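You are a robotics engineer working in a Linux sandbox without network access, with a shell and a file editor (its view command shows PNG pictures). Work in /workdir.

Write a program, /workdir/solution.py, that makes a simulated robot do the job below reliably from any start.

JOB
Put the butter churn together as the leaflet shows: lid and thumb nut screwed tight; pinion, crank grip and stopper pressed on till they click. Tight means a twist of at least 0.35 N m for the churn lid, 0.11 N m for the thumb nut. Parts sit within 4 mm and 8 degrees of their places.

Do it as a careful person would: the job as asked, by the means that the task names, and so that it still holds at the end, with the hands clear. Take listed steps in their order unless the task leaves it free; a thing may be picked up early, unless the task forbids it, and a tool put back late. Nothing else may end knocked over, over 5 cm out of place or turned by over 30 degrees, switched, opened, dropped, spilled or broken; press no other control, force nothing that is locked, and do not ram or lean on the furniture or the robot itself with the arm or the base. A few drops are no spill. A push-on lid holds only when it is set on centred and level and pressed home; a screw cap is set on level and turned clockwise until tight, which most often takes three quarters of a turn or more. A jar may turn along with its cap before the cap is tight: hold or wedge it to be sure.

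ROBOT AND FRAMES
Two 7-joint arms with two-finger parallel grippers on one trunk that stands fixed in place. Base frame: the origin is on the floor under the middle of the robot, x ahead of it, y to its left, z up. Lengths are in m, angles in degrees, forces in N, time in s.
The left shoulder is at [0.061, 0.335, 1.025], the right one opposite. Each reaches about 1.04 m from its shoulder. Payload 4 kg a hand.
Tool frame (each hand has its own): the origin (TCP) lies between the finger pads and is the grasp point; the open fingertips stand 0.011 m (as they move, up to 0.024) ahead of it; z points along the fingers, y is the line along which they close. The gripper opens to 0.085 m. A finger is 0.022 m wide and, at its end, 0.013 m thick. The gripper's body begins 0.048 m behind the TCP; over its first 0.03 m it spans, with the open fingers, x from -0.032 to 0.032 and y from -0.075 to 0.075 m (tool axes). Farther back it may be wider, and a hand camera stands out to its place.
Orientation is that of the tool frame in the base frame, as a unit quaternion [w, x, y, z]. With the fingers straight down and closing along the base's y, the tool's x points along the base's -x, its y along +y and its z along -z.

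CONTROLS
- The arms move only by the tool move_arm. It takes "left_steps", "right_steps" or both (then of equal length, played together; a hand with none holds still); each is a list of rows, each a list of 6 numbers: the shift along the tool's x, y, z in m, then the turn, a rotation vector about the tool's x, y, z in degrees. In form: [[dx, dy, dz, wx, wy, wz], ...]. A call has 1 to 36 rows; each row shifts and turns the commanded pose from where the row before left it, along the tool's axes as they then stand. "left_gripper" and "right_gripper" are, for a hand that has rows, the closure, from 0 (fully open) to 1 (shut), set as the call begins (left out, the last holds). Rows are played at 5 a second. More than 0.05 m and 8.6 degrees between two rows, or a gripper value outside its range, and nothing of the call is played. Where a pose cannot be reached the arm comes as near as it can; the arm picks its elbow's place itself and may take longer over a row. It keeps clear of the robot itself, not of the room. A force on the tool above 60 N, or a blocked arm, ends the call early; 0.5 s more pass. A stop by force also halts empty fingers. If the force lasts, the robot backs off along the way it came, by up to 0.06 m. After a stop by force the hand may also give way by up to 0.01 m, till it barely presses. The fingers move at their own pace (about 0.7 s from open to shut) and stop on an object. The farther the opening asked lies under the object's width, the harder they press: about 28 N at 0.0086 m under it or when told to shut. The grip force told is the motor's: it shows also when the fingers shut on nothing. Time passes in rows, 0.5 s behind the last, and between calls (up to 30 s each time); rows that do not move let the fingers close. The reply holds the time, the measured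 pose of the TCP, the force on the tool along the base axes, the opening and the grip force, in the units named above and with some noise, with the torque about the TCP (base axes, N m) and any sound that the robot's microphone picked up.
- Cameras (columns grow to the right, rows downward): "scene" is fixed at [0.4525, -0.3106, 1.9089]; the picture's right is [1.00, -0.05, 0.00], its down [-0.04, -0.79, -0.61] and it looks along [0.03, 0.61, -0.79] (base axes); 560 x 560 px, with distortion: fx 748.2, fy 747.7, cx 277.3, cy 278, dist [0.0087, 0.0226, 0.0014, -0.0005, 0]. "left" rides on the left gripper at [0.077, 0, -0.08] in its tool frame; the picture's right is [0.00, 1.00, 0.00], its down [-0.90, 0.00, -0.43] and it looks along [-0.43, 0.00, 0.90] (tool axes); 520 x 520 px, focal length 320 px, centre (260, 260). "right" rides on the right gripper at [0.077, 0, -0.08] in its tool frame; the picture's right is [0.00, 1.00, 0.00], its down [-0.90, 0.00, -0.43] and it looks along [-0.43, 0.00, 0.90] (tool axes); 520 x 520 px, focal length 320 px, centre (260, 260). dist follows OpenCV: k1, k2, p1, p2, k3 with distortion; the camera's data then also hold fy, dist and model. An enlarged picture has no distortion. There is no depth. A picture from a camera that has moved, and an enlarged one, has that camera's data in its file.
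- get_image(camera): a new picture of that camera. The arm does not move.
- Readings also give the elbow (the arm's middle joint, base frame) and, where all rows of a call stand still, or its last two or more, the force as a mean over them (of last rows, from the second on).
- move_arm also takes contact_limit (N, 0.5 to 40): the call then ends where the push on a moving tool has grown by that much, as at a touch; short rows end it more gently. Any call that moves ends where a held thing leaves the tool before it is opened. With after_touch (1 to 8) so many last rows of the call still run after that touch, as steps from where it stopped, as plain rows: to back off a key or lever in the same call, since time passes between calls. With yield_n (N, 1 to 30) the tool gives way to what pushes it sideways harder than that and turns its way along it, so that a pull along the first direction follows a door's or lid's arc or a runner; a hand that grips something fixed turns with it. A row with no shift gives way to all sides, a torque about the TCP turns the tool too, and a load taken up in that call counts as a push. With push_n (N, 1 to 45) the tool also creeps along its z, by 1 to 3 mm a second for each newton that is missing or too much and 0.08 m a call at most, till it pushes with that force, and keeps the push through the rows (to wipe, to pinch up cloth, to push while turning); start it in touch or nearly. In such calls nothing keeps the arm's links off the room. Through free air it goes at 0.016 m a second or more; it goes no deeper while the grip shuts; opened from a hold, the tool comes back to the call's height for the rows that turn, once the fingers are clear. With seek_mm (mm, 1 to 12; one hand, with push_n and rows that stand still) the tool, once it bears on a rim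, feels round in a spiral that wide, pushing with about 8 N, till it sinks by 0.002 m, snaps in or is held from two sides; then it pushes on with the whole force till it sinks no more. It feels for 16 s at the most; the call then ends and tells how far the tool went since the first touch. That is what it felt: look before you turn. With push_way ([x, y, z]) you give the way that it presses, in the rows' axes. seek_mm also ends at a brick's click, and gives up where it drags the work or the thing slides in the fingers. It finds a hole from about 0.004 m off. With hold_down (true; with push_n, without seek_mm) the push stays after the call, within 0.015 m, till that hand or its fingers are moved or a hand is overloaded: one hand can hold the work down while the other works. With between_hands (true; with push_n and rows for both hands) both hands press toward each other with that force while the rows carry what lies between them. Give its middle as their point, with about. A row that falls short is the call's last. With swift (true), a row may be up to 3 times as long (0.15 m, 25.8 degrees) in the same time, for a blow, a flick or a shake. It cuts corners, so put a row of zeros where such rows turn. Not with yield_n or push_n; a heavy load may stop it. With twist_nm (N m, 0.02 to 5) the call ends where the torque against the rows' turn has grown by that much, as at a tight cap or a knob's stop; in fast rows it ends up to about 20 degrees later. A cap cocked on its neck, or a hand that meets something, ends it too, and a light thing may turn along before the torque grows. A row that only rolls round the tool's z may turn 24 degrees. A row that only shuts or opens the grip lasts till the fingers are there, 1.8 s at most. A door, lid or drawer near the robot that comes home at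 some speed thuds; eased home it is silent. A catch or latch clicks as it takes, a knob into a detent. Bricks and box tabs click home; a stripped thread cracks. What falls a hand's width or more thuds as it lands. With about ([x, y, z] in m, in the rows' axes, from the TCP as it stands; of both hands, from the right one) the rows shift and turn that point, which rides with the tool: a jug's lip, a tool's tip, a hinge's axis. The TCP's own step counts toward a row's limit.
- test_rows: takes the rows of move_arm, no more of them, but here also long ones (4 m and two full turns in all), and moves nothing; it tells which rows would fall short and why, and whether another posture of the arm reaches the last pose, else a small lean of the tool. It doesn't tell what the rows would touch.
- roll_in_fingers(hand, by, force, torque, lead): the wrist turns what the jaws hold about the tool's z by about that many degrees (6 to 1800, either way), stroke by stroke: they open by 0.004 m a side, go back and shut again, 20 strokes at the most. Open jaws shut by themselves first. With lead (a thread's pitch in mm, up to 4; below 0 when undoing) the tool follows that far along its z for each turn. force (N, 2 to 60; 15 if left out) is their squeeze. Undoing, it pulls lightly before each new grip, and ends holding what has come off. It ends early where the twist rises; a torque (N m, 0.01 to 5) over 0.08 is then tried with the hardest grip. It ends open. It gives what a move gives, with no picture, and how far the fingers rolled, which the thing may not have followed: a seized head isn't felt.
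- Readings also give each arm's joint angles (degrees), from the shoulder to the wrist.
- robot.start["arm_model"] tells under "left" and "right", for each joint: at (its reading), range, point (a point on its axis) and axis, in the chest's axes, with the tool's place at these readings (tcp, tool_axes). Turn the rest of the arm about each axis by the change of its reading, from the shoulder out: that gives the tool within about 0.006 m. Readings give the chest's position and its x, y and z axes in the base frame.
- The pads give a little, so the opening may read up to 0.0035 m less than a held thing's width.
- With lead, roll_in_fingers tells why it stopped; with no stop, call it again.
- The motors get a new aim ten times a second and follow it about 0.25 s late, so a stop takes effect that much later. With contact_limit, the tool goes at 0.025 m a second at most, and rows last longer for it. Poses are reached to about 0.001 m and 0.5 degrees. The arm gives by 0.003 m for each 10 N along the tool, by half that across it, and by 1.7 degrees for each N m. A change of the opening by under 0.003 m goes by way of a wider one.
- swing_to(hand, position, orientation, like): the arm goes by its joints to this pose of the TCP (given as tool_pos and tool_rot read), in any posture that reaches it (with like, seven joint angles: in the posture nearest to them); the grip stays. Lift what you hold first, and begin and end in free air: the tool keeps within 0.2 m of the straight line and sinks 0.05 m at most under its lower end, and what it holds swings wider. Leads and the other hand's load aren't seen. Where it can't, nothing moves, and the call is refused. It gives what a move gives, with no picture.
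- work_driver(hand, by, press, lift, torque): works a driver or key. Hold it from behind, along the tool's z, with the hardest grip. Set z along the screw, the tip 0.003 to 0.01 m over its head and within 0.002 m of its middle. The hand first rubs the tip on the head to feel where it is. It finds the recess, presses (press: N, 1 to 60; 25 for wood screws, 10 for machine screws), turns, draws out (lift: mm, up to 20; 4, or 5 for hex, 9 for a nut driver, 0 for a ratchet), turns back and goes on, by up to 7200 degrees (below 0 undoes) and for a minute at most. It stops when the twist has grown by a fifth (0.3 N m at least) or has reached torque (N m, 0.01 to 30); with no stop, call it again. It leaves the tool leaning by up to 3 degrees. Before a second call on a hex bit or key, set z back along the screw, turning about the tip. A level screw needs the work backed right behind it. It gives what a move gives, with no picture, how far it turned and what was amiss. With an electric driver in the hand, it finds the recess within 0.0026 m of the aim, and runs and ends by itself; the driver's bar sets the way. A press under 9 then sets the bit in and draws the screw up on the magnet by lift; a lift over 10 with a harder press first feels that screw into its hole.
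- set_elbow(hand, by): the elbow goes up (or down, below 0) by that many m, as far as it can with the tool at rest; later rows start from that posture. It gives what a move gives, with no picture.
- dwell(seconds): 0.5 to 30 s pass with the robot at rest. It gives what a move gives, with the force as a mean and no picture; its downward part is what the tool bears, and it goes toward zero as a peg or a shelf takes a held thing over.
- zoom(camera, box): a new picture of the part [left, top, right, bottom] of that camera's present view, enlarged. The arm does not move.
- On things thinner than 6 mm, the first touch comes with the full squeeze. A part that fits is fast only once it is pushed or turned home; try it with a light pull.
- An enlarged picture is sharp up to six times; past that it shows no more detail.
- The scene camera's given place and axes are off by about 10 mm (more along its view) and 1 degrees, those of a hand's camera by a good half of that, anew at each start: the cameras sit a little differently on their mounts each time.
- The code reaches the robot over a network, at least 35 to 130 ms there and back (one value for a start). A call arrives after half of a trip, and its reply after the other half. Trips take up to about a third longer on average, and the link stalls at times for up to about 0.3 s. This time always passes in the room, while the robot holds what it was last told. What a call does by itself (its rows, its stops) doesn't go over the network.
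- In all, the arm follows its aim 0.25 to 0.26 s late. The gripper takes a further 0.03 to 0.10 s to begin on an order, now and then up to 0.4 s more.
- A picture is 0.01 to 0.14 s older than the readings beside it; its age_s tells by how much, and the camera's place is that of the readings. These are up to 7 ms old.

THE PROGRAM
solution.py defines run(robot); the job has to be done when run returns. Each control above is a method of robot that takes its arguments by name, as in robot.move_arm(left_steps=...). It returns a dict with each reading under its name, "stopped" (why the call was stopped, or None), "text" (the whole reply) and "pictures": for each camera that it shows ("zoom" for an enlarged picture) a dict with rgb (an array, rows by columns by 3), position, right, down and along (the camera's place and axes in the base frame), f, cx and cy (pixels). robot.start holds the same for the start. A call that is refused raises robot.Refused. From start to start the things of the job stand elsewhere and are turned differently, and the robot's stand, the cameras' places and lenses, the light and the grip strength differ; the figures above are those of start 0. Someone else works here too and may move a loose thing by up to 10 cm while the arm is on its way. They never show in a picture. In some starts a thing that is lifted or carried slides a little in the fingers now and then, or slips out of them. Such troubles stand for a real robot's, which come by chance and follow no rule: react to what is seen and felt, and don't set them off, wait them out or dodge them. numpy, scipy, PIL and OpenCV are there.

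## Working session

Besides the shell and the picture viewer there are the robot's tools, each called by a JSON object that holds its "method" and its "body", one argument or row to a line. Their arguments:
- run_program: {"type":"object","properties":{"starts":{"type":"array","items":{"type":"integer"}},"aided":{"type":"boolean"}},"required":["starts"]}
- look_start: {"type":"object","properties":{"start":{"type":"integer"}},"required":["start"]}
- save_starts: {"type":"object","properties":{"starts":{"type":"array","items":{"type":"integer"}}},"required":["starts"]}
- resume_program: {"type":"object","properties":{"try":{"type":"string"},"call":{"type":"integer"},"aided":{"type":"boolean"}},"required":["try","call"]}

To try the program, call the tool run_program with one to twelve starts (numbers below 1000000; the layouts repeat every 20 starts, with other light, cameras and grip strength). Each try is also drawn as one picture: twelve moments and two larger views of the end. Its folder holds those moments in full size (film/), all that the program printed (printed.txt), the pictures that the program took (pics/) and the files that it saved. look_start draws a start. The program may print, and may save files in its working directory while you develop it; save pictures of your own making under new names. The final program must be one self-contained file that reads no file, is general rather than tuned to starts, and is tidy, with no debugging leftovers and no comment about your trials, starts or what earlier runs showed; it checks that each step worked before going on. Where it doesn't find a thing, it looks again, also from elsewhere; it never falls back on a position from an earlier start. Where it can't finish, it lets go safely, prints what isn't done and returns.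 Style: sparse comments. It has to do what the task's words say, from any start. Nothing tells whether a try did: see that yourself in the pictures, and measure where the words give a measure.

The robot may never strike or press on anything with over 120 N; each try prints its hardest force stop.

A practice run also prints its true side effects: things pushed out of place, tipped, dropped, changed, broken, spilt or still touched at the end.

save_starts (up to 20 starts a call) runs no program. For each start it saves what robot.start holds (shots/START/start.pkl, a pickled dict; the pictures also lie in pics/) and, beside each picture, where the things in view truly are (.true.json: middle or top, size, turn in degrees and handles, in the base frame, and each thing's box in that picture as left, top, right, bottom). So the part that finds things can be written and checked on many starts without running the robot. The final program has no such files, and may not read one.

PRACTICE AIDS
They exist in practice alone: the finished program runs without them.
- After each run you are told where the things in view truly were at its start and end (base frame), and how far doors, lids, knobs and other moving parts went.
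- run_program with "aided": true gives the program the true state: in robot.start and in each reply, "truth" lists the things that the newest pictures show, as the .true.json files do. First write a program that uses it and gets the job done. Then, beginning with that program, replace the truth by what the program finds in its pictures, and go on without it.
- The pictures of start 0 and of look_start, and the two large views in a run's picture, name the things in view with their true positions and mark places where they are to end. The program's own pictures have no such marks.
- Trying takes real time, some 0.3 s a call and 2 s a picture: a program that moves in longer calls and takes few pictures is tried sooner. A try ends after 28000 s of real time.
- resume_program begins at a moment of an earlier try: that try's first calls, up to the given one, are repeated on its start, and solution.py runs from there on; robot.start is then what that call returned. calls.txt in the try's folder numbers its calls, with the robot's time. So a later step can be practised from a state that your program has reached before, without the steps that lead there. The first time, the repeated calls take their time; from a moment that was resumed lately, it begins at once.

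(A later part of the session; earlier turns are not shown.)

```bash
cd /workdir; ls; wc -l solution.py; awk 'length>120{print FILENAME": "FNR": "length}' solution.py; ls runs | tail -5; df -h . | tail -1
```

```text
dev
dev_old_ctx3
dev_old_ctx7
pics
runs
shots
solution.py
start0
v
1661 solution.py
solution.py: 249: 121
solution.py: 259: 122
solution.py: 544: 121
solution.py: 1008: 121
solution.py: 1150: 122
043_start126
043_start57
043_start69
043_start77
043_start83
/dev/vda        252G  2.4G   79G   3% /
```

```bash
cd /workdir; for n in 249 259 544 1008 1150; do sed -n "${n}p" solution.py; done; grep -n "U, " dev/c_vision.py; cat dev/mk.py; cat dev/ed.py
```

```text
    "bush": Shape([Lathe([(7.1, 0), (8.6, 1.5), (8.6, 12), (13.4, 12), (13.4, 20)], [(5.8, 0), (4.3, 1.5), (4.3, 20)])]),
    "grip": Shape([Lathe([(9.5, 0), (9.5, 21.7), (13, 29.1), (13, 38.5), (7.9, 44)], [(5.5, 0), (4.1, 1.5), (4.1, 20)])]),
                    and all(np.linalg.norm(point - other) > 1.2 * size or radius > 1.2 * size for other, size in found)):
        """Whether a leaning hand would put wrist or elbow near the other hand, or outside the space known to be free."""
                                0.012, axes) for a in range(-swing, swing + 1, 6) for d in np.arange(-0.004, 0.02, 0.004)]
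26:        U = (np.asarray(U, float) - self.centre) / self.f
27:        return np.concatenate([U, np.ones_like(U[..., :1])], axis=-1) @ self.pose.R.T
29:    def on_plane(self, U, z):
37:        flat = np.asarray(U, np.float32).reshape(-1, U.shape[-2], 2)
59:        u, v = np.clip(U, 0, self.size - 1).astype(int).T
75:    def contrast(self, U, N, span):
94:    def match(self, U, N, width):
97:        g = self.contrast(U, N, span)
132:            P, U, N = view.outline(shape, pose, edge_gap(shape))
137:            offset, weight = view.match(U, N, spread)
161:    P, U, N = view.outline(shape, pose, 1.6 * max(edge_gap(shape), 1.5 * blur))
#!/usr/bin/env python3
# mk.py main.py [state.json]  -> solution.py ; mk.py final
import sys,os
os.chdir('/workdir/dev')
src=''.join(open(f).read() for f in ['a_geom.py','b_shapes.py','b2_parts.py','c_vision.py','c2_search.py','d_hand.py','f_bench.py','g_job.py'] if os.path.exists(f))
if sys.argv[1]!='final':
    src+=open('z_dev.py').read()
    if len(sys.argv)>2: src+='STATE=json.loads(%r)\n'%open(os.path.join('/workdir',sys.argv[2])).read(); import json; print('call',json.load(open(os.path.join('/workdir',sys.argv[2])))['n'])
    src+=open(sys.argv[1]).read()
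open('/workdir/solution.py','w').write(src.rstrip()+'\n'); compile(src,'s','exec')
def sub(path, old, new):
    path='/workdir/dev/'+path
    s=open(path).read(); assert s.count(old)==1,(path,old[:70],s.count(old)); open(path,'w').write(s.replace(old,new))
def between(path, a, b, new):
    path='/workdir/dev/'+path
    s=open(path).read(); i=s.index(a); j=s.index(b,i) if b else len(s); open(path,'w').write(s[:i]+new+s[j:])
```

```bash
cd /workdir; sed -n 1,560p solution.py
```

```text
"""Puts the butter churn together with the left hand, in the leaflet's order."""
from functools import lru_cache

import cv2
import numpy as np
from scipy.optimize import least_squares
from scipy.spatial.transform import Rotation

MM = 0.001
UP = np.array([0.0, 0.0, 1.0])


# ---------------------------------------------------------------- geometry

def turn(axis, degrees):
    return Rotation.from_rotvec(np.asarray(axis, float) * degrees, degrees=True).as_matrix()


def spin(degrees):
    return turn(UP, degrees)


def wrap(angle, period=360.0):
    return (angle + period / 2) % period - period / 2


def unit(v):
    return v / np.linalg.norm(v, axis=-1, keepdims=True)


def bearing(v):
    return float(np.degrees(np.arctan2(v[1], v[0])))


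def angle_between(a, b):
    return float(np.degrees(np.arccos(np.clip(unit(a) @ unit(b), -1, 1))))


def hinge_between(a, b):
    """The axis about which direction `a` turns toward `b`."""
    across = np.cross(a, b)
    return unit(across) if np.linalg.norm(across) > 1e-6 else np.array([1.0, 0, 0])


class Pose:
    def __init__(self, p=(0, 0, 0), R=None):
        self.p = np.array(p, float)
        self.R = np.eye(3) if R is None else np.array(R, float)

    def __matmul__(self, other):
        return Pose(self.p + self.R @ other.p, self.R @ other.R)

    def __call__(self, points):
        return np.asarray(points) @ self.R.T + self.p

    def inv(self):
        return Pose(-self.R.T @ self.p, self.R.T)

    def shifted(self, d):
        return Pose(self.p + d, self.R)

    def raised(self, dz):
        return self.shifted(UP * dz)

    def at_height(self, z):
        return self.raised(z - self.p[2])

    def turned(self, R, pivot):
        return Pose(pivot + R @ (self.p - pivot), R @ self.R)

    @property
    def axis(self):
        return self.R[:, 2]

    @property
    def yaw(self):
        return bearing(self.R[:, 0])

    @property
    def tilt(self):
        return angle_between(self.axis, UP)


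def small_move(v):
    return Pose(v[:3], Rotation.from_rotvec(v[3:]).as_matrix())


# ------------------------------------------------------------------ shapes

def line_samples(a, b, gap):
    n = max(1, int(np.linalg.norm(b - a) / gap + 0.5))
    s = (np.arange(n)[:, None] + 0.5) / n
    return a + s * (b - a), np.tile(unit(b - a), (n, 1))


class Lathe:
    """A turned solid. Outline and bore are (radius, height) lists in mm, from the bottom up."""

    def __init__(self, outline, bore=(), at=(0, 0, 0), R=None, clear=False, smooth=False):
        self.outline = np.array(outline, float) * MM
        self.bore = np.array(bore, float).reshape(-1, 2) * MM
        self.pose = Pose(np.array(at) * MM, R)
        self.clear, self.smooth = clear, smooth

    def contains(self, P):
        r, z = np.hypot(P[..., 0], P[..., 1]), P[..., 2]
        hit = r < np.interp(z, self.outline[:, 1], self.outline[:, 0], 0, 0)
        if len(self.bore):
            hit &= r >= np.interp(z, self.bore[:, 1], self.bore[:, 0], 0, 0)
        return hit

    def rings(self, gap, profile):
        for r, z in profile:
            a = np.linspace(0, 2 * np.pi, max(10, int(2 * np.pi * r / gap)), endpoint=False)
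            c, s = np.cos(a), np.sin(a)
            yield np.column_stack([r * c, r * s, z + 0 * a]), np.column_stack([-s, c, 0 * a])

    def skin(self, gap):
        return np.vstack([p for p, _ in self.rings(gap, self.outline)])

    def rims(self, gap):
        return () if self.smooth else self.rings(gap, np.vstack([self.outline, self.bore]))

    def flanks(self, eye, gap):
        away = max(np.hypot(eye[0], eye[1]), 1e-6)
        for (r0, z0), (r1, z1) in zip(self.outline, self.outline[1:]):
            if z1 - z0 < 1e-4:
                continue
            cos = (r0 + (r1 - r0) / (z1 - z0) * (eye[2] - z0)) / away
            for side in (-1, 1) if abs(cos) < 1 else ():
                a = np.arctan2(eye[1], eye[0]) + side * np.arccos(cos)
                d = np.array([np.cos(a), np.sin(a), 0])
                yield line_samples(r0 * d + z0 * UP, r1 * d + z1 * UP, gap)


class Prism:
    """A star-shaped polygon in mm, drawn up between two heights."""

    def __init__(self, corners, z0, z1, at=(0, 0, 0), R=None, bore=0, upright_edges=True):
        self.corners = np.column_stack([np.array(corners, float) * MM, np.zeros(len(corners))])
        self.z, self.bore = (z0 * MM, z1 * MM), bore * MM
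        self.pose = Pose(np.array(at) * MM, R)
        self.clear, self.upright_edges = False, upright_edges
        rim = np.vstack([np.linspace(a, b, 30, endpoint=False) for a, b in self.sides()])
        angles = np.arctan2(rim[:, 1], rim[:, 0])
        self.radius = np.interp(np.linspace(-np.pi, np.pi, 1441), angles,
                                np.hypot(rim[:, 0], rim[:, 1]), period=2 * np.pi)

    def sides(self):
        return zip(self.corners, np.roll(self.corners, -1, axis=0))

    def contains(self, P):
        hit = (P[..., 2] > self.z[0]) & (P[..., 2] < self.z[1])
        x, y = P[hit][:, 0], P[hit][:, 1]
        r = np.hypot(x, y)
        hit[hit] = (r < self.radius[(np.arctan2(y, x) * 720 / np.pi + 720.5).astype(int)]) & (r >= self.bore)
        return hit

    def skin(self, gap):
        return np.vstack([self.corners + z * UP for z in self.z])

    def flanks(self, eye, gap):
        return ()

    def rims(self, gap):
        for a, b in self.sides():
            for z in self.z:
                yield line_samples(a + z * UP, b + z * UP, gap)
            if self.upright_edges:
                yield line_samples(a + self.z[0] * UP, a + self.z[1] * UP, 2 * gap)


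def box(length, width, z0, z1, at=(0, 0, 0), R=None):
    x, y = length / 2, width / 2
    return Prism([(x, y), (-x, y), (-x, -y), (x, -y)], z0, z1, at, R)


def glass_tube(radius, *path):
    """Straight pieces between (x, z) points."""
    return [Lathe([(radius, 0), (radius, np.hypot(x1 - x0, z1 - z0))], at=(x0, 0, z0), clear=True, smooth=True,
                  R=turn((0, 1, 0), bearing((z1 - z0, x1 - x0)))) for (x0, z0), (x1, z1) in zip(path, path[1:])]


def cog(count, root, tip, foot, crest, z0, z1, bore=0):
    """A toothed disc; foot and crest are a tooth's widths as shares of the pitch."""
    tooth = ((-foot, root), (-crest, tip), (crest, tip), (foot, root))
    polar = [(2 * np.pi * (k + share / 2) / count, r) for k in range(count) for share, r in tooth]
    return [Prism([(r * np.cos(a), r * np.sin(a)) for a, r in polar], z0, z1, bore=bore, upright_edges=False),
            Lathe([(tip - 0.1, z0), (tip - 0.1, z1)], clear=True, smooth=True)]


class Shape:
    """Solids that make up one thing; it looks the same after a turn by `period` degrees (0: round)."""

    def __init__(self, solids, period=0, middle=None):
        self.solids, self.period = solids, period
        self.skins = [s.pose(s.skin(3 * MM)) for s in solids]
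        self.skin = np.vstack(self.skins)
        self.middle = (self.skin.min(0) + self.skin.max(0)) / 2 if middle is None else np.multiply(middle, MM)
        self.reach = np.linalg.norm(self.skin - self.middle, axis=1).max()
        self.height = self.skin[:, 2].max()

    def contains(self, P):
        hit = np.zeros(P.shape[:-1], bool)
        near = np.einsum("...i,...i", P - self.middle, P - self.middle) < self.reach ** 2
        Q = P[near]
        hit[near] = np.any([s.contains(s.pose.inv()(Q)) for s in self.solids if not s.clear], axis=0)
        return hit

    def hides(self, P, eye, start=0.7 * MM):
        length = min(np.linalg.norm(P - self.middle, axis=1).max() + self.reach, 0.25)
        steps = start + length * np.linspace(0, 1, 60) ** 1.7
        return self.contains(P[:, None] + unit(eye - P)[:, None] * steps[:, None]).any(axis=1)

    @lru_cache(maxsize=64)
    def rims(self, gap):
        found = [(s.pose(p), t @ s.pose.R.T) for s in self.solids for p, t in s.rims(gap)]
        return tuple(np.vstack(part) for part in zip(*found))

    @lru_cache(maxsize=8)
    def edges_from(self, eye, gap):
        found = [(s.pose(p), t @ s.pose.R.T) for s in self.solids for p, t in s.flanks(s.pose.inv()(eye), gap)]
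        P, T = (np.vstack(part) for part in zip(self.rims(gap), *found))
        shown = ~self.hides(P + unit(eye - P) * 0.3 * MM + 0.1 * MM * unit(P - self.middle), eye)
        return P[shown], T[shown]

    def edges(self, eye, gap):
        """Points and directions of the edges that show from `eye`, in the shape's own frame."""
        return self.edges_from(tuple(np.round(eye / 0.004) * 0.004), gap)


# ------------------------------------------------------------------- parts

SHAPES = {
    "jar": Shape([Lathe([(12.8, 5), (12.8, 30.4)], [(4.2, 5), (4.2, 26.1), (8.1, 30.4)]),
                  Lathe([(55.4, 72.4)], clear=True),
                  Lathe([(44.8, 125)], [(40.8, 125)], clear=True),
                  Lathe([(55.5, 3), (55.5, 92)], clear=True, smooth=True),
                  *glass_tube(7.2, (-60, 27), (-91, 27), (-100, 38), (-100, 74), (-91, 85), (-60, 85))],
                 360, middle=(0, 0, 64)),
    "block": Shape([Lathe([(27.9, 0), (27.9, 7.6), (15.9, 7.6), (15.9, 28)], [(4.5, 8), (4.5, 28)])]),
    "dasher": Shape([Lathe([(2.6, 0), (3.9, 1.5), (3.9, 160.7), (2.7, 162)])] + [
        box(62, 5.8, z, z + 24, R=spin(a)) for z, a in ((26, 0), (26, 90), (58, 45), (58, 135))], 90),
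    "lid": Shape([Lathe([(50.1, 0), (50.1, 17.6), (15, 17.6), (15, 32.7)],
                        [(47, 0), (46, 14), (8.1, 14), (8.1, 31.3), (9.4, 32.7)]),
                  Lathe([(12, 17.6), (12, 28.7)], [(7.4, 17.6), (7.4, 27.3), (8.7, 28.7)], at=(-33, 0, 0)),
                  Lathe([(10.9, 17.6), (10.9, 41.5), (4, 41.5), (4, 84), (3, 85)], at=(36.5, 0, 0)),
                  box(20, 21, 17.6, 32, at=(25, 0, 0))], 360),
    "bush": Shape([Lathe([(7.1, 0), (8.6, 1.5), (8.6, 12), (13.4, 12), (13.4, 20)], [(5.8, 0), (4.3, 1.5), (4.3, 20)])]),
    "pinion": Shape([Lathe([(9.35, 0), (9.35, 18.1), (8, 20)], [(5.7, 0), (4.1, 1.6), (4.1, 12)]),
                     *cog(10, 9.35, 11.1, 0.7, 0.24, 0, 8.1, bore=6)], 36),
    "gear": Shape([Lathe([(11, 8), (11, 25)], [(4.3, 8), (4.3, 25)]),
                   *cog(26, 24.7, 26.9, 0.79, 0.24, 0, 8, bore=4.3)], 360 / 26),
    "crank": Shape([Lathe([(11, 0), (11, 12)], [(5.3, 0), (4.2, 1), (4.2, 12)]),
                    Lathe([(10.9, 0), (10.9, 12), (4, 12), (4, 30.4), (2.4, 32)], at=(60, 0, 0)),
                    box(44, 13.4, 0.4, 11.4, at=(30, 0, 0))], 360),
    "nut": Shape([Lathe([(8.9, 0), (8.9, 8.9)], [(5.5, 0), (4, 1.5), (4, 8.9)]),
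                  *cog(12, 12.85, 13.8, 0.98, 0.22, 8.9, 22)], 30),
    "grip": Shape([Lathe([(9.5, 0), (9.5, 21.7), (13, 29.1), (13, 38.5), (7.9, 44)], [(5.5, 0), (4.1, 1.5), (4.1, 20)])]),
    "stopper": Shape([Lathe([(5.9, 0), (7.3, 1.5), (7.3, 10), (10.45, 10), (10.45, 26), (8.8, 28)])]),
}

# The top of the dasher's shaft as it shows from -x: only the far half of its rim stands out.
SHAFT_END = Shape([Lathe([(3.9, 148), (3.9, 159.8), (2.5, 162)], smooth=True),
                   Prism([3.9 * spin(a)[:2, 0] for a in range(-80, 81, 8)], 159.8, 159.8, upright_edges=False)])


class Part:
    """How a part is handled; lengths in mm, angles in degrees.

    hold:   the width between the pads, and the x and z of the fingertips on the upright part
    waist:  the same for the part that has fallen over, with the point that the pads are to cover
    slack:  how far it may sit askew and off centre in the fingers and still be fitted
    rights: the tilt from which it settles upright
    rests:  its other ways to lie, as turns about its own z and then about y
    """

    def __init__(self, hold, waist, slack, rights, rests):
        self.width, self.tips = hold[0] * MM, np.array([hold[1], 0, hold[2]]) * MM
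        self.waist_width, self.waist = waist[0] * MM, np.array([waist[1], 0, waist[2]]) * MM
        self.skew, self.offset, self.rights = slack[0], slack[1] * MM, rights
        self.rests = [turn((0, 1, 0), tilt) @ spin(roll) for roll, tilt in rests]
        self.lying = rests[0][1]


PARTS = {
    "dasher": Part((8, 0, 130), (8, 0, 140), (62, 99), -1, [(0, 102), (45, 78), (22, 90), (-22, 90)]),
    "lid": Part((30, 0, 20.5), (30, 0, 29), (5, 3), 40, [(0, 99)]),
    "bush": Part((26.8, 0, 13), (26.8, 0, 16), (20, 6), 12, [(0, 90), (0, 65), (0, 180)]),
    "pinion": Part((18.7, 0, 9.5), (18.7, 0, 14.5), (20, 6), 20, [(0, 90), (18, 90), (0, 180)]),
    "gear": Part((22, 0, 11), (50, 0, 4), (20, 6), 56, [(0, 130), (0, 90), (0, 180)]),
    "crank": Part((14, 25, 2), (8, 60, 27), (10, 8), 32, [(90, 90), (-90, 90)]),
    "nut": Part((27.7, 0, 10), (27.7, 0, 15.5), (4, 1.8), 16, [(0, 90), (15, 90), (0, 63), (15, 63), (0, 180)]),
    "grip": Part((26, 0, 24), (26, 0, 33), (35, 6), 8, [(0, 84), (0, 180)]),
    "stopper": Part((21, 0, 12), (21, 0, 18), (20, 6), 8, [(0, 90), (0, 180)]),
}
ORDER = tuple(PARTS)
PRESSED, SCREWED = ("pinion", "grip", "stopper"), ("lid", "nut")
LID_TWIST, NUT_TWIST = 0.5, 0.165
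BLOCK_FOOT, LID_TIGHT, NUT_PITCH, NUT_TRAVEL = 8 * MM, 113 * MM, 1.25, 6.5 * MM

# What each part goes on, where it comes to rest in that thing's frame and how far it slides on (mm).
SEATS = {"dasher": ("jar", (0, 0, 6.5), 24), "lid": ("jar", (0, 0, 118.5), 36), "bush": ("lid", (0, 0, 20.7), 35),
         "pinion": ("lid", (0, 0, 41), 15), "gear": ("lid", (36.5, 0, 41), 44), "crank": ("lid", (36.5, 0, 66), 19),
         "nut": ("lid", (36.5, 0, 85), 0), "grip": ("crank", (60, 0, 12), 20), "stopper": ("lid", (-33, 0, 18.7), 10)}

# The radius of each thing's patch in a picture (mm), and the least and most of its `colour_of`.
LOOKS = {"jar": (66, (-0.1, -0.06, -9, -9), (0.02, 0.06, 9, 9)),
         "dasher": (34, (0.1, 0.18, -9, -9), (0.26, 0.42, 9, 9)),
         "lid": (50, (-0.35, -0.9, -9, -9), (0.0, -0.25, 9, 9)),
         "bush": (17, (-0.05, -0.06, 0.05, -9), (0.06, 0.08, 9, 9)),
         "pinion": (15, (0.0, 0.05, -0.7, -9), (0.3, 1.0, 9, -0.3)),
         "gear": (29, (0.3, 0.0, -9, -9), (9, 0.9, 9, 9)),
         "crank": (15, (-0.06, -0.06, -9, -9), (0.07, 0.09, 9, 9)),
         "nut": (17, (-0.04, -0.06, -9, -9), (0.1, 0.1, -0.4, 9)),
         "grip": (17, (0.2, 0.26, -9, -9), (0.36, 0.46, -0.5, 9)),
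         "stopper": (15, (0.08, 0.58, -0.4, -0.15), (0.32, 9, 9, 9))}


# ------------------------------------------------------------------ vision

EDGE_CONTRAST = 0.015


class View:
    """A picture with its camera's pose, corrected by the mounting error `mount`."""

    def __init__(self, picture, mount=None):
        self.told = Pose(picture["position"], Rotation.from_matrix(
            np.column_stack([picture[k] for k in ("right", "down", "along")])).as_matrix())
        self.pose = self.told @ (mount or Pose())
        self.f, self.centre = picture["f"], np.array([picture["cx"], picture["cy"]]) - 0.5
        self.tone = np.log(cv2.GaussianBlur(np.asarray(picture["rgb"], np.float32), (0, 0), 0.9) + 25)
        self.size = np.array(self.tone.shape[1::-1])
        self.screens, self.shade = [], []

    def gradients(self):
        return [cv2.Sobel(self.tone, cv2.CV_32F, *d) / 8 for d in ((1, 0), (0, 1))]

    def project(self, X):
        C = (np.asarray(X) - self.pose.p) @ self.pose.R
        return self.centre + self.f * C[..., :2] / np.maximum(C[..., 2:], 1e-3)

    def rays(self, U):
        U = (np.asarray(U, float) - self.centre) / self.f
        return np.concatenate([U, np.ones_like(U[..., :1])], axis=-1) @ self.pose.R.T

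    def on_plane(self, U, z):
        d = self.rays(U)
        return self.pose.p + d * (z - self.pose.p[2]) / d[..., 2:]

    def scale(self, X):
        return self.f / ((X - self.pose.p) @ self.pose.axis)

    def sample(self, image, U):
        flat = np.asarray(U, np.float32).reshape(-1, U.shape[-2], 2)
        out = cv2.remap(image, flat, None, cv2.INTER_LINEAR, borderMode=cv2.BORDER_REPLICATE)
        return out.reshape(U.shape[:-1] + image.shape[2:])

    def silhouette(self, things):
        mask = np.zeros(self.tone.shape[:2], np.uint8)
        for shape, pose in things:
            for skin in shape.skins:
                X = pose(skin)
                X = X[(X - self.pose.p) @ self.pose.axis > 0.004]
                if len(X):
                    cv2.fillConvexPoly(mask, cv2.convexHull(self.project(X).round().astype(np.int32)), 1)
        return mask

    def screen(self, things):
        """Note what may hide other things: first the fingers."""
        self.screens = things
        self.shade = [self.silhouette([thing]) > 0 for thing in things]

    def sees(self, X, margin=3):
        U = self.project(X)
        seen = ((U > margin) & (U < self.size - 1 - margin)).all(axis=1)
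        u, v = np.clip(U, 0, self.size - 1).astype(int).T
        for (shape, pose), shade in zip(self.screens, self.shade):
            doubt, back = seen & shade[v, u], pose.inv()
            if doubt.any():
                seen[doubt] = ~shape.hides(back(X[doubt]), back(self.pose.p))
        return seen

    def outline(self, shape, pose, gap):
        """The shape's edges as they should show: points in its frame, pixels and pixel normals."""
        P, T = shape.edges(pose.inv()(self.pose.p), gap)
        X = pose(P)
        U = self.project(X)
        along = self.project(pose(P + 1e-4 * T)) - U
        keep = self.sees(X) & (np.linalg.norm(along, axis=1) > 2e-5 * self.scale(X))
        return P[keep], U[keep], unit(along[keep])[:, ::-1] * [1, -1]

    def contrast(self, U, N, span):
        """Edge strength along each normal, at whole pixels from -span to span."""
        steps = np.arange(-span - 1, span + 2)[:, None]
        line = U[:, None] + N[:, None] * steps
        side = N[:, None, ::-1] * [1.5, -1.5]
        tone = sum(self.sample(self.tone, line + k * side) for k in (-1, 0, 1)) / 3
        change = (tone[:, 2:] - tone[:, :-2]) / 2
        grey = change.mean(axis=2, keepdims=True)
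        return np.sqrt(grey[..., 0] ** 2 + 2 * ((change - grey) ** 2).sum(axis=2))

    @lru_cache(maxsize=4)
    def edge_field(self, pitch):
        """Edge directions as doubled angles, their length the edge's weight, spread over `pitch` pixels."""
        if pitch:
            return cv2.GaussianBlur(self.edge_field(0), (0, 0), 0.5 * pitch)
        dx, dy = (np.dstack([d.mean(axis=2), 1.4 * (d - d.mean(axis=2, keepdims=True))]) for d in self.gradients())
        xx, yy, xy = (dx * dx).sum(axis=2), (dy * dy).sum(axis=2), (dx * dy).sum(axis=2)
        return np.dstack([xx - yy, 2 * xy]) / (xx + yy + (1.5 * EDGE_CONTRAST) ** 2)[..., None]

    def match(self, U, N, width):
        """For each edge point the offset to the likeliest edge near it, and that edge's weight."""
        span = int(2.5 * width) + 2
        g = self.contrast(U, N, span)
        offsets = np.arange(1 - span, span)
        peak = (g[:, 1:-1] >= g[:, :-2]) & (g[:, 1:-1] > g[:, 2:])
        strength = g[:, 1:-1] ** 2 / (g[:, 1:-1] ** 2 + EDGE_CONTRAST ** 2) * peak
        best = np.argmax(strength * g[:, 1:-1] ** 0.3 * np.exp(-0.5 * (offsets / width) ** 2), axis=1)
        i = np.arange(len(U))
        a, b, c = g[i, best], g[i, best + 1], g[i, best + 2]
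        return offsets[best] + np.clip(0.5 * (c - a) / (2 * b - a - c + 1e-9), -0.5, 0.5), strength[i, best]


class Fit:
    def __init__(self, pose, score, matches=()):
        self.pose, self.score, self.matches = pose, score, matches


def best(fits):
    return max(fits, key=lambda fit: fit.score)


def edge_gap(shape):
    return max(1.2 * MM, shape.reach / 25)


def refine(views, shape, pose, freedom, axes=None, widths=(1.5, 0.8, 0.4, 0.3), hinge=None):
    """Pull the shape's edges onto the pictures' edges.

    `freedom` is how far it may be off along and about `axes` (mm, degrees); widths are in mm.
    """
    sigma = np.concatenate([np.multiply(freedom[:3], MM), np.radians(freedom[3:])])
    axes = np.eye(3) if axes is None else axes
    total, score, matches = np.zeros(6), 0.0, []
    for width in widths:
        pivot = pose(shape.middle if hinge is None else hinge)
        rows, gaps, weights, spreads, matches = [], [], [], [], []
        for view in views:
            P, U, N = view.outline(shape, pose, edge_gap(shape))
            if len(P) < 12:
                continue
            X = pose(P)
            spread = max(width * MM * view.scale(pivot), 1.2)
            offset, weight = view.match(U, N, spread)
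            pull = np.column_stack([((view.project(X + 1e-5 * a) - U) * N).sum(axis=1) / 1e-5 for a in np.eye(3)])
            rows.append(np.hstack([pull @ axes, np.cross(X - pivot, pull) @ axes]) * sigma)
            gaps.append(offset)
            weights.append(weight)
            spreads.append(np.full(len(P), spread))
            matches.append((view, P, U + N * offset[:, None], N, weight))
        if not rows:
            return Fit(pose, 0.0)
        J, gap, weight, spread = np.vstack(rows), *map(np.concatenate, (gaps, weights, spreads))
        step = np.zeros(6)
        for _ in range(6):
            w = weight / (1 + ((gap - J @ step) / (0.6 * spread)) ** 2) / (2 * spread) ** 2
            step = np.linalg.solve(J.T @ (J * w[:, None]) + np.eye(6), J.T @ (w * gap) - total)
        total += step
        move = step * sigma
        pose = pose.turned(Rotation.from_rotvec(axes @ move[3:]).as_matrix(), pivot).shifted(axes @ move[:3])
        score = float(np.mean(weight * np.exp(-0.5 * ((gap - J @ step) / (0.8 * spread)) ** 2)))
    return Fit(pose, score, matches)


def slide(view, shape, pose, reach, axes=None, blur=0.5 * MM):
    """Try the shape's outline at every shift within `reach` along the first two `axes`."""
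    axes = np.eye(3) if axes is None else axes
    P, U, N = view.outline(shape, pose, 1.6 * max(edge_gap(shape), 1.5 * blur))
    if len(P) < 12:
        return Fit(pose, 0.0)
    middle = pose(shape.middle)
    pitch = max(blur, 1 / view.scale(middle), reach / 25)
    ticks = np.arange(-int(reach / pitch), int(reach / pitch) + 1) * pitch
    shifts = np.dstack(np.meshgrid(ticks, ticks)).reshape(-1, 2) @ axes[:, :2].T
    x, y, z = np.float32(view.pose.inv()(pose(P)).T)[:, None] + np.float32(shifts @ view.pose.R).T[..., None]
    u, v = (w / z * np.float32(view.f) + np.float32(c) for w, c in zip((x, y), view.centre))
    field = cv2.remap(view.edge_field(max(1, round(pitch * view.scale(middle)))), u, v, cv2.INTER_LINEAR)
    across = np.column_stack([N[:, 0] ** 2 - N[:, 1] ** 2, 2 * N[:, 0] * N[:, 1]])
    scores = np.einsum("ij,j", field.reshape(len(shifts), -1), np.float32(across).ravel()) / len(P)
    return Fit(pose.shifted(shifts[np.argmax(scores)]), float(scores.max()))


# ------------------------------------------------------------------ search

ON_TABLE, ROUGHLY = (3, 3, 0.05, 0, 0, 6), (4, 4, 2, 1, 1, 8)


def disc(radius):
    return cv2.getStructuringElement(cv2.MORPH_ELLIPSE, (2 * int(radius) + 1,) * 2)


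def tint(tone):
    """Red against green, yellow against blue, and brightness."""
    return tone @ np.array([[1, 0.5, 1 / 3], [-1, 0.5, 1 / 3], [0, -1, 1 / 3]], np.float32)


def bare_table(view, slope, scale):
    """Masks of the large, plain, grey parts of a wide picture and of what the largest of them spans."""
    hue = tint(view.tone)[..., :2]
    plain = (slope < max(0.016, 3 * np.median(slope))) & (view.silhouette(view.screens[:1]) == 0)
    plain &= np.linalg.norm(hue - np.median(hue[plain & (view.tone.mean(axis=2) > 4.5)], axis=0), axis=2) < 0.1
    plain = cv2.morphologyEx(plain.astype(np.uint8), cv2.MORPH_OPEN, disc(0.005 * scale))
    _, labels, stats, _ = cv2.connectedComponentsWithStats(plain, connectivity=4)
    areas = np.append(0, stats[1:, cv2.CC_STAT_AREA])
    hull = cv2.convexHull(cv2.findNonZero(np.uint8(labels == areas.argmax())))
    return areas[labels] > 0.008 * scale ** 2, cv2.fillConvexPoly(0 * plain, hull, 1) > 0


def cores(mask, spacing):
    """The middles and radii of a mask's round patches, largest first; in pixels."""
    depth = cv2.GaussianBlur(cv2.distanceTransform(np.uint8(mask), cv2.DIST_L2, 5), (0, 0), 1)
    peaks = np.argwhere((depth == cv2.dilate(depth, disc(spacing))) & (depth > 3))
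    return sorted(((peak[::-1], depth[tuple(peak)]) for peak in peaks), key=lambda core: -core[1])


def blobs(view, table, known):
    """Places and radii of whatever stands on the bare table, or at its edge, and is not among the `known`."""
    scale = view.f / (view.pose.p[2] - table)
    slope = np.hypot(*view.gradients()).max(axis=2)
    bare, spanned = bare_table(view, slope, scale)
    taken = cv2.dilate(view.silhouette(known + view.screens[:1]), disc(0.004 * scale)) > 0
    ground, ring = np.float32(bare + 0.5 * taken), np.array([spin(a)[:2, 0] for a in range(0, 360, 10)])
    found = []
    for mask in (~bare & ~taken & spanned, ~bare & ~taken):
        for u, pixels in cores(mask, 0.008 * scale):
            radius = pixels / view.scale(view.on_plane(u, table))
            point = view.on_plane(u, table + 0.55 * radius)
            sharp = view.sample(slope, u + ring[:, None] * np.arange(pixels + 1)[:, None]).max(axis=1)
            if (0.007 < radius < 0.09 and 0.25 < distance_out(point) < 0.96
                    and view.sample(ground, u + ring * (1.5 * pixels + 5)).mean() > 0.3
                    and np.percentile(sharp, 75) > 0.035
                    and all(np.linalg.norm(point - other) > 1.2 * size or radius > 1.2 * size for other, size in found)):
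                found.append((point, radius))
    return found


def leanings(pose, *angles):
    return [pose] + [pose.turned(turn(spin(b)[:, 0], a), pose.p) for a in angles for b in range(0, 360, 30)]


def spins(shape, pose, swing, blur):
    """The pose turned about the upright through its middle, by up to `swing` degrees either way."""
    period = shape.period if abs(pose.axis[2]) > 0.99 else 360
    if period == 0:
        return [pose]
    step = min(max(np.degrees(3 * blur / shape.reach), 2), period / 4)
    count = int(min(swing, period / 2) / step)
    return [pose.turned(spin(k * step), pose(shape.middle)) for k in range(-count, count + 1)]
```

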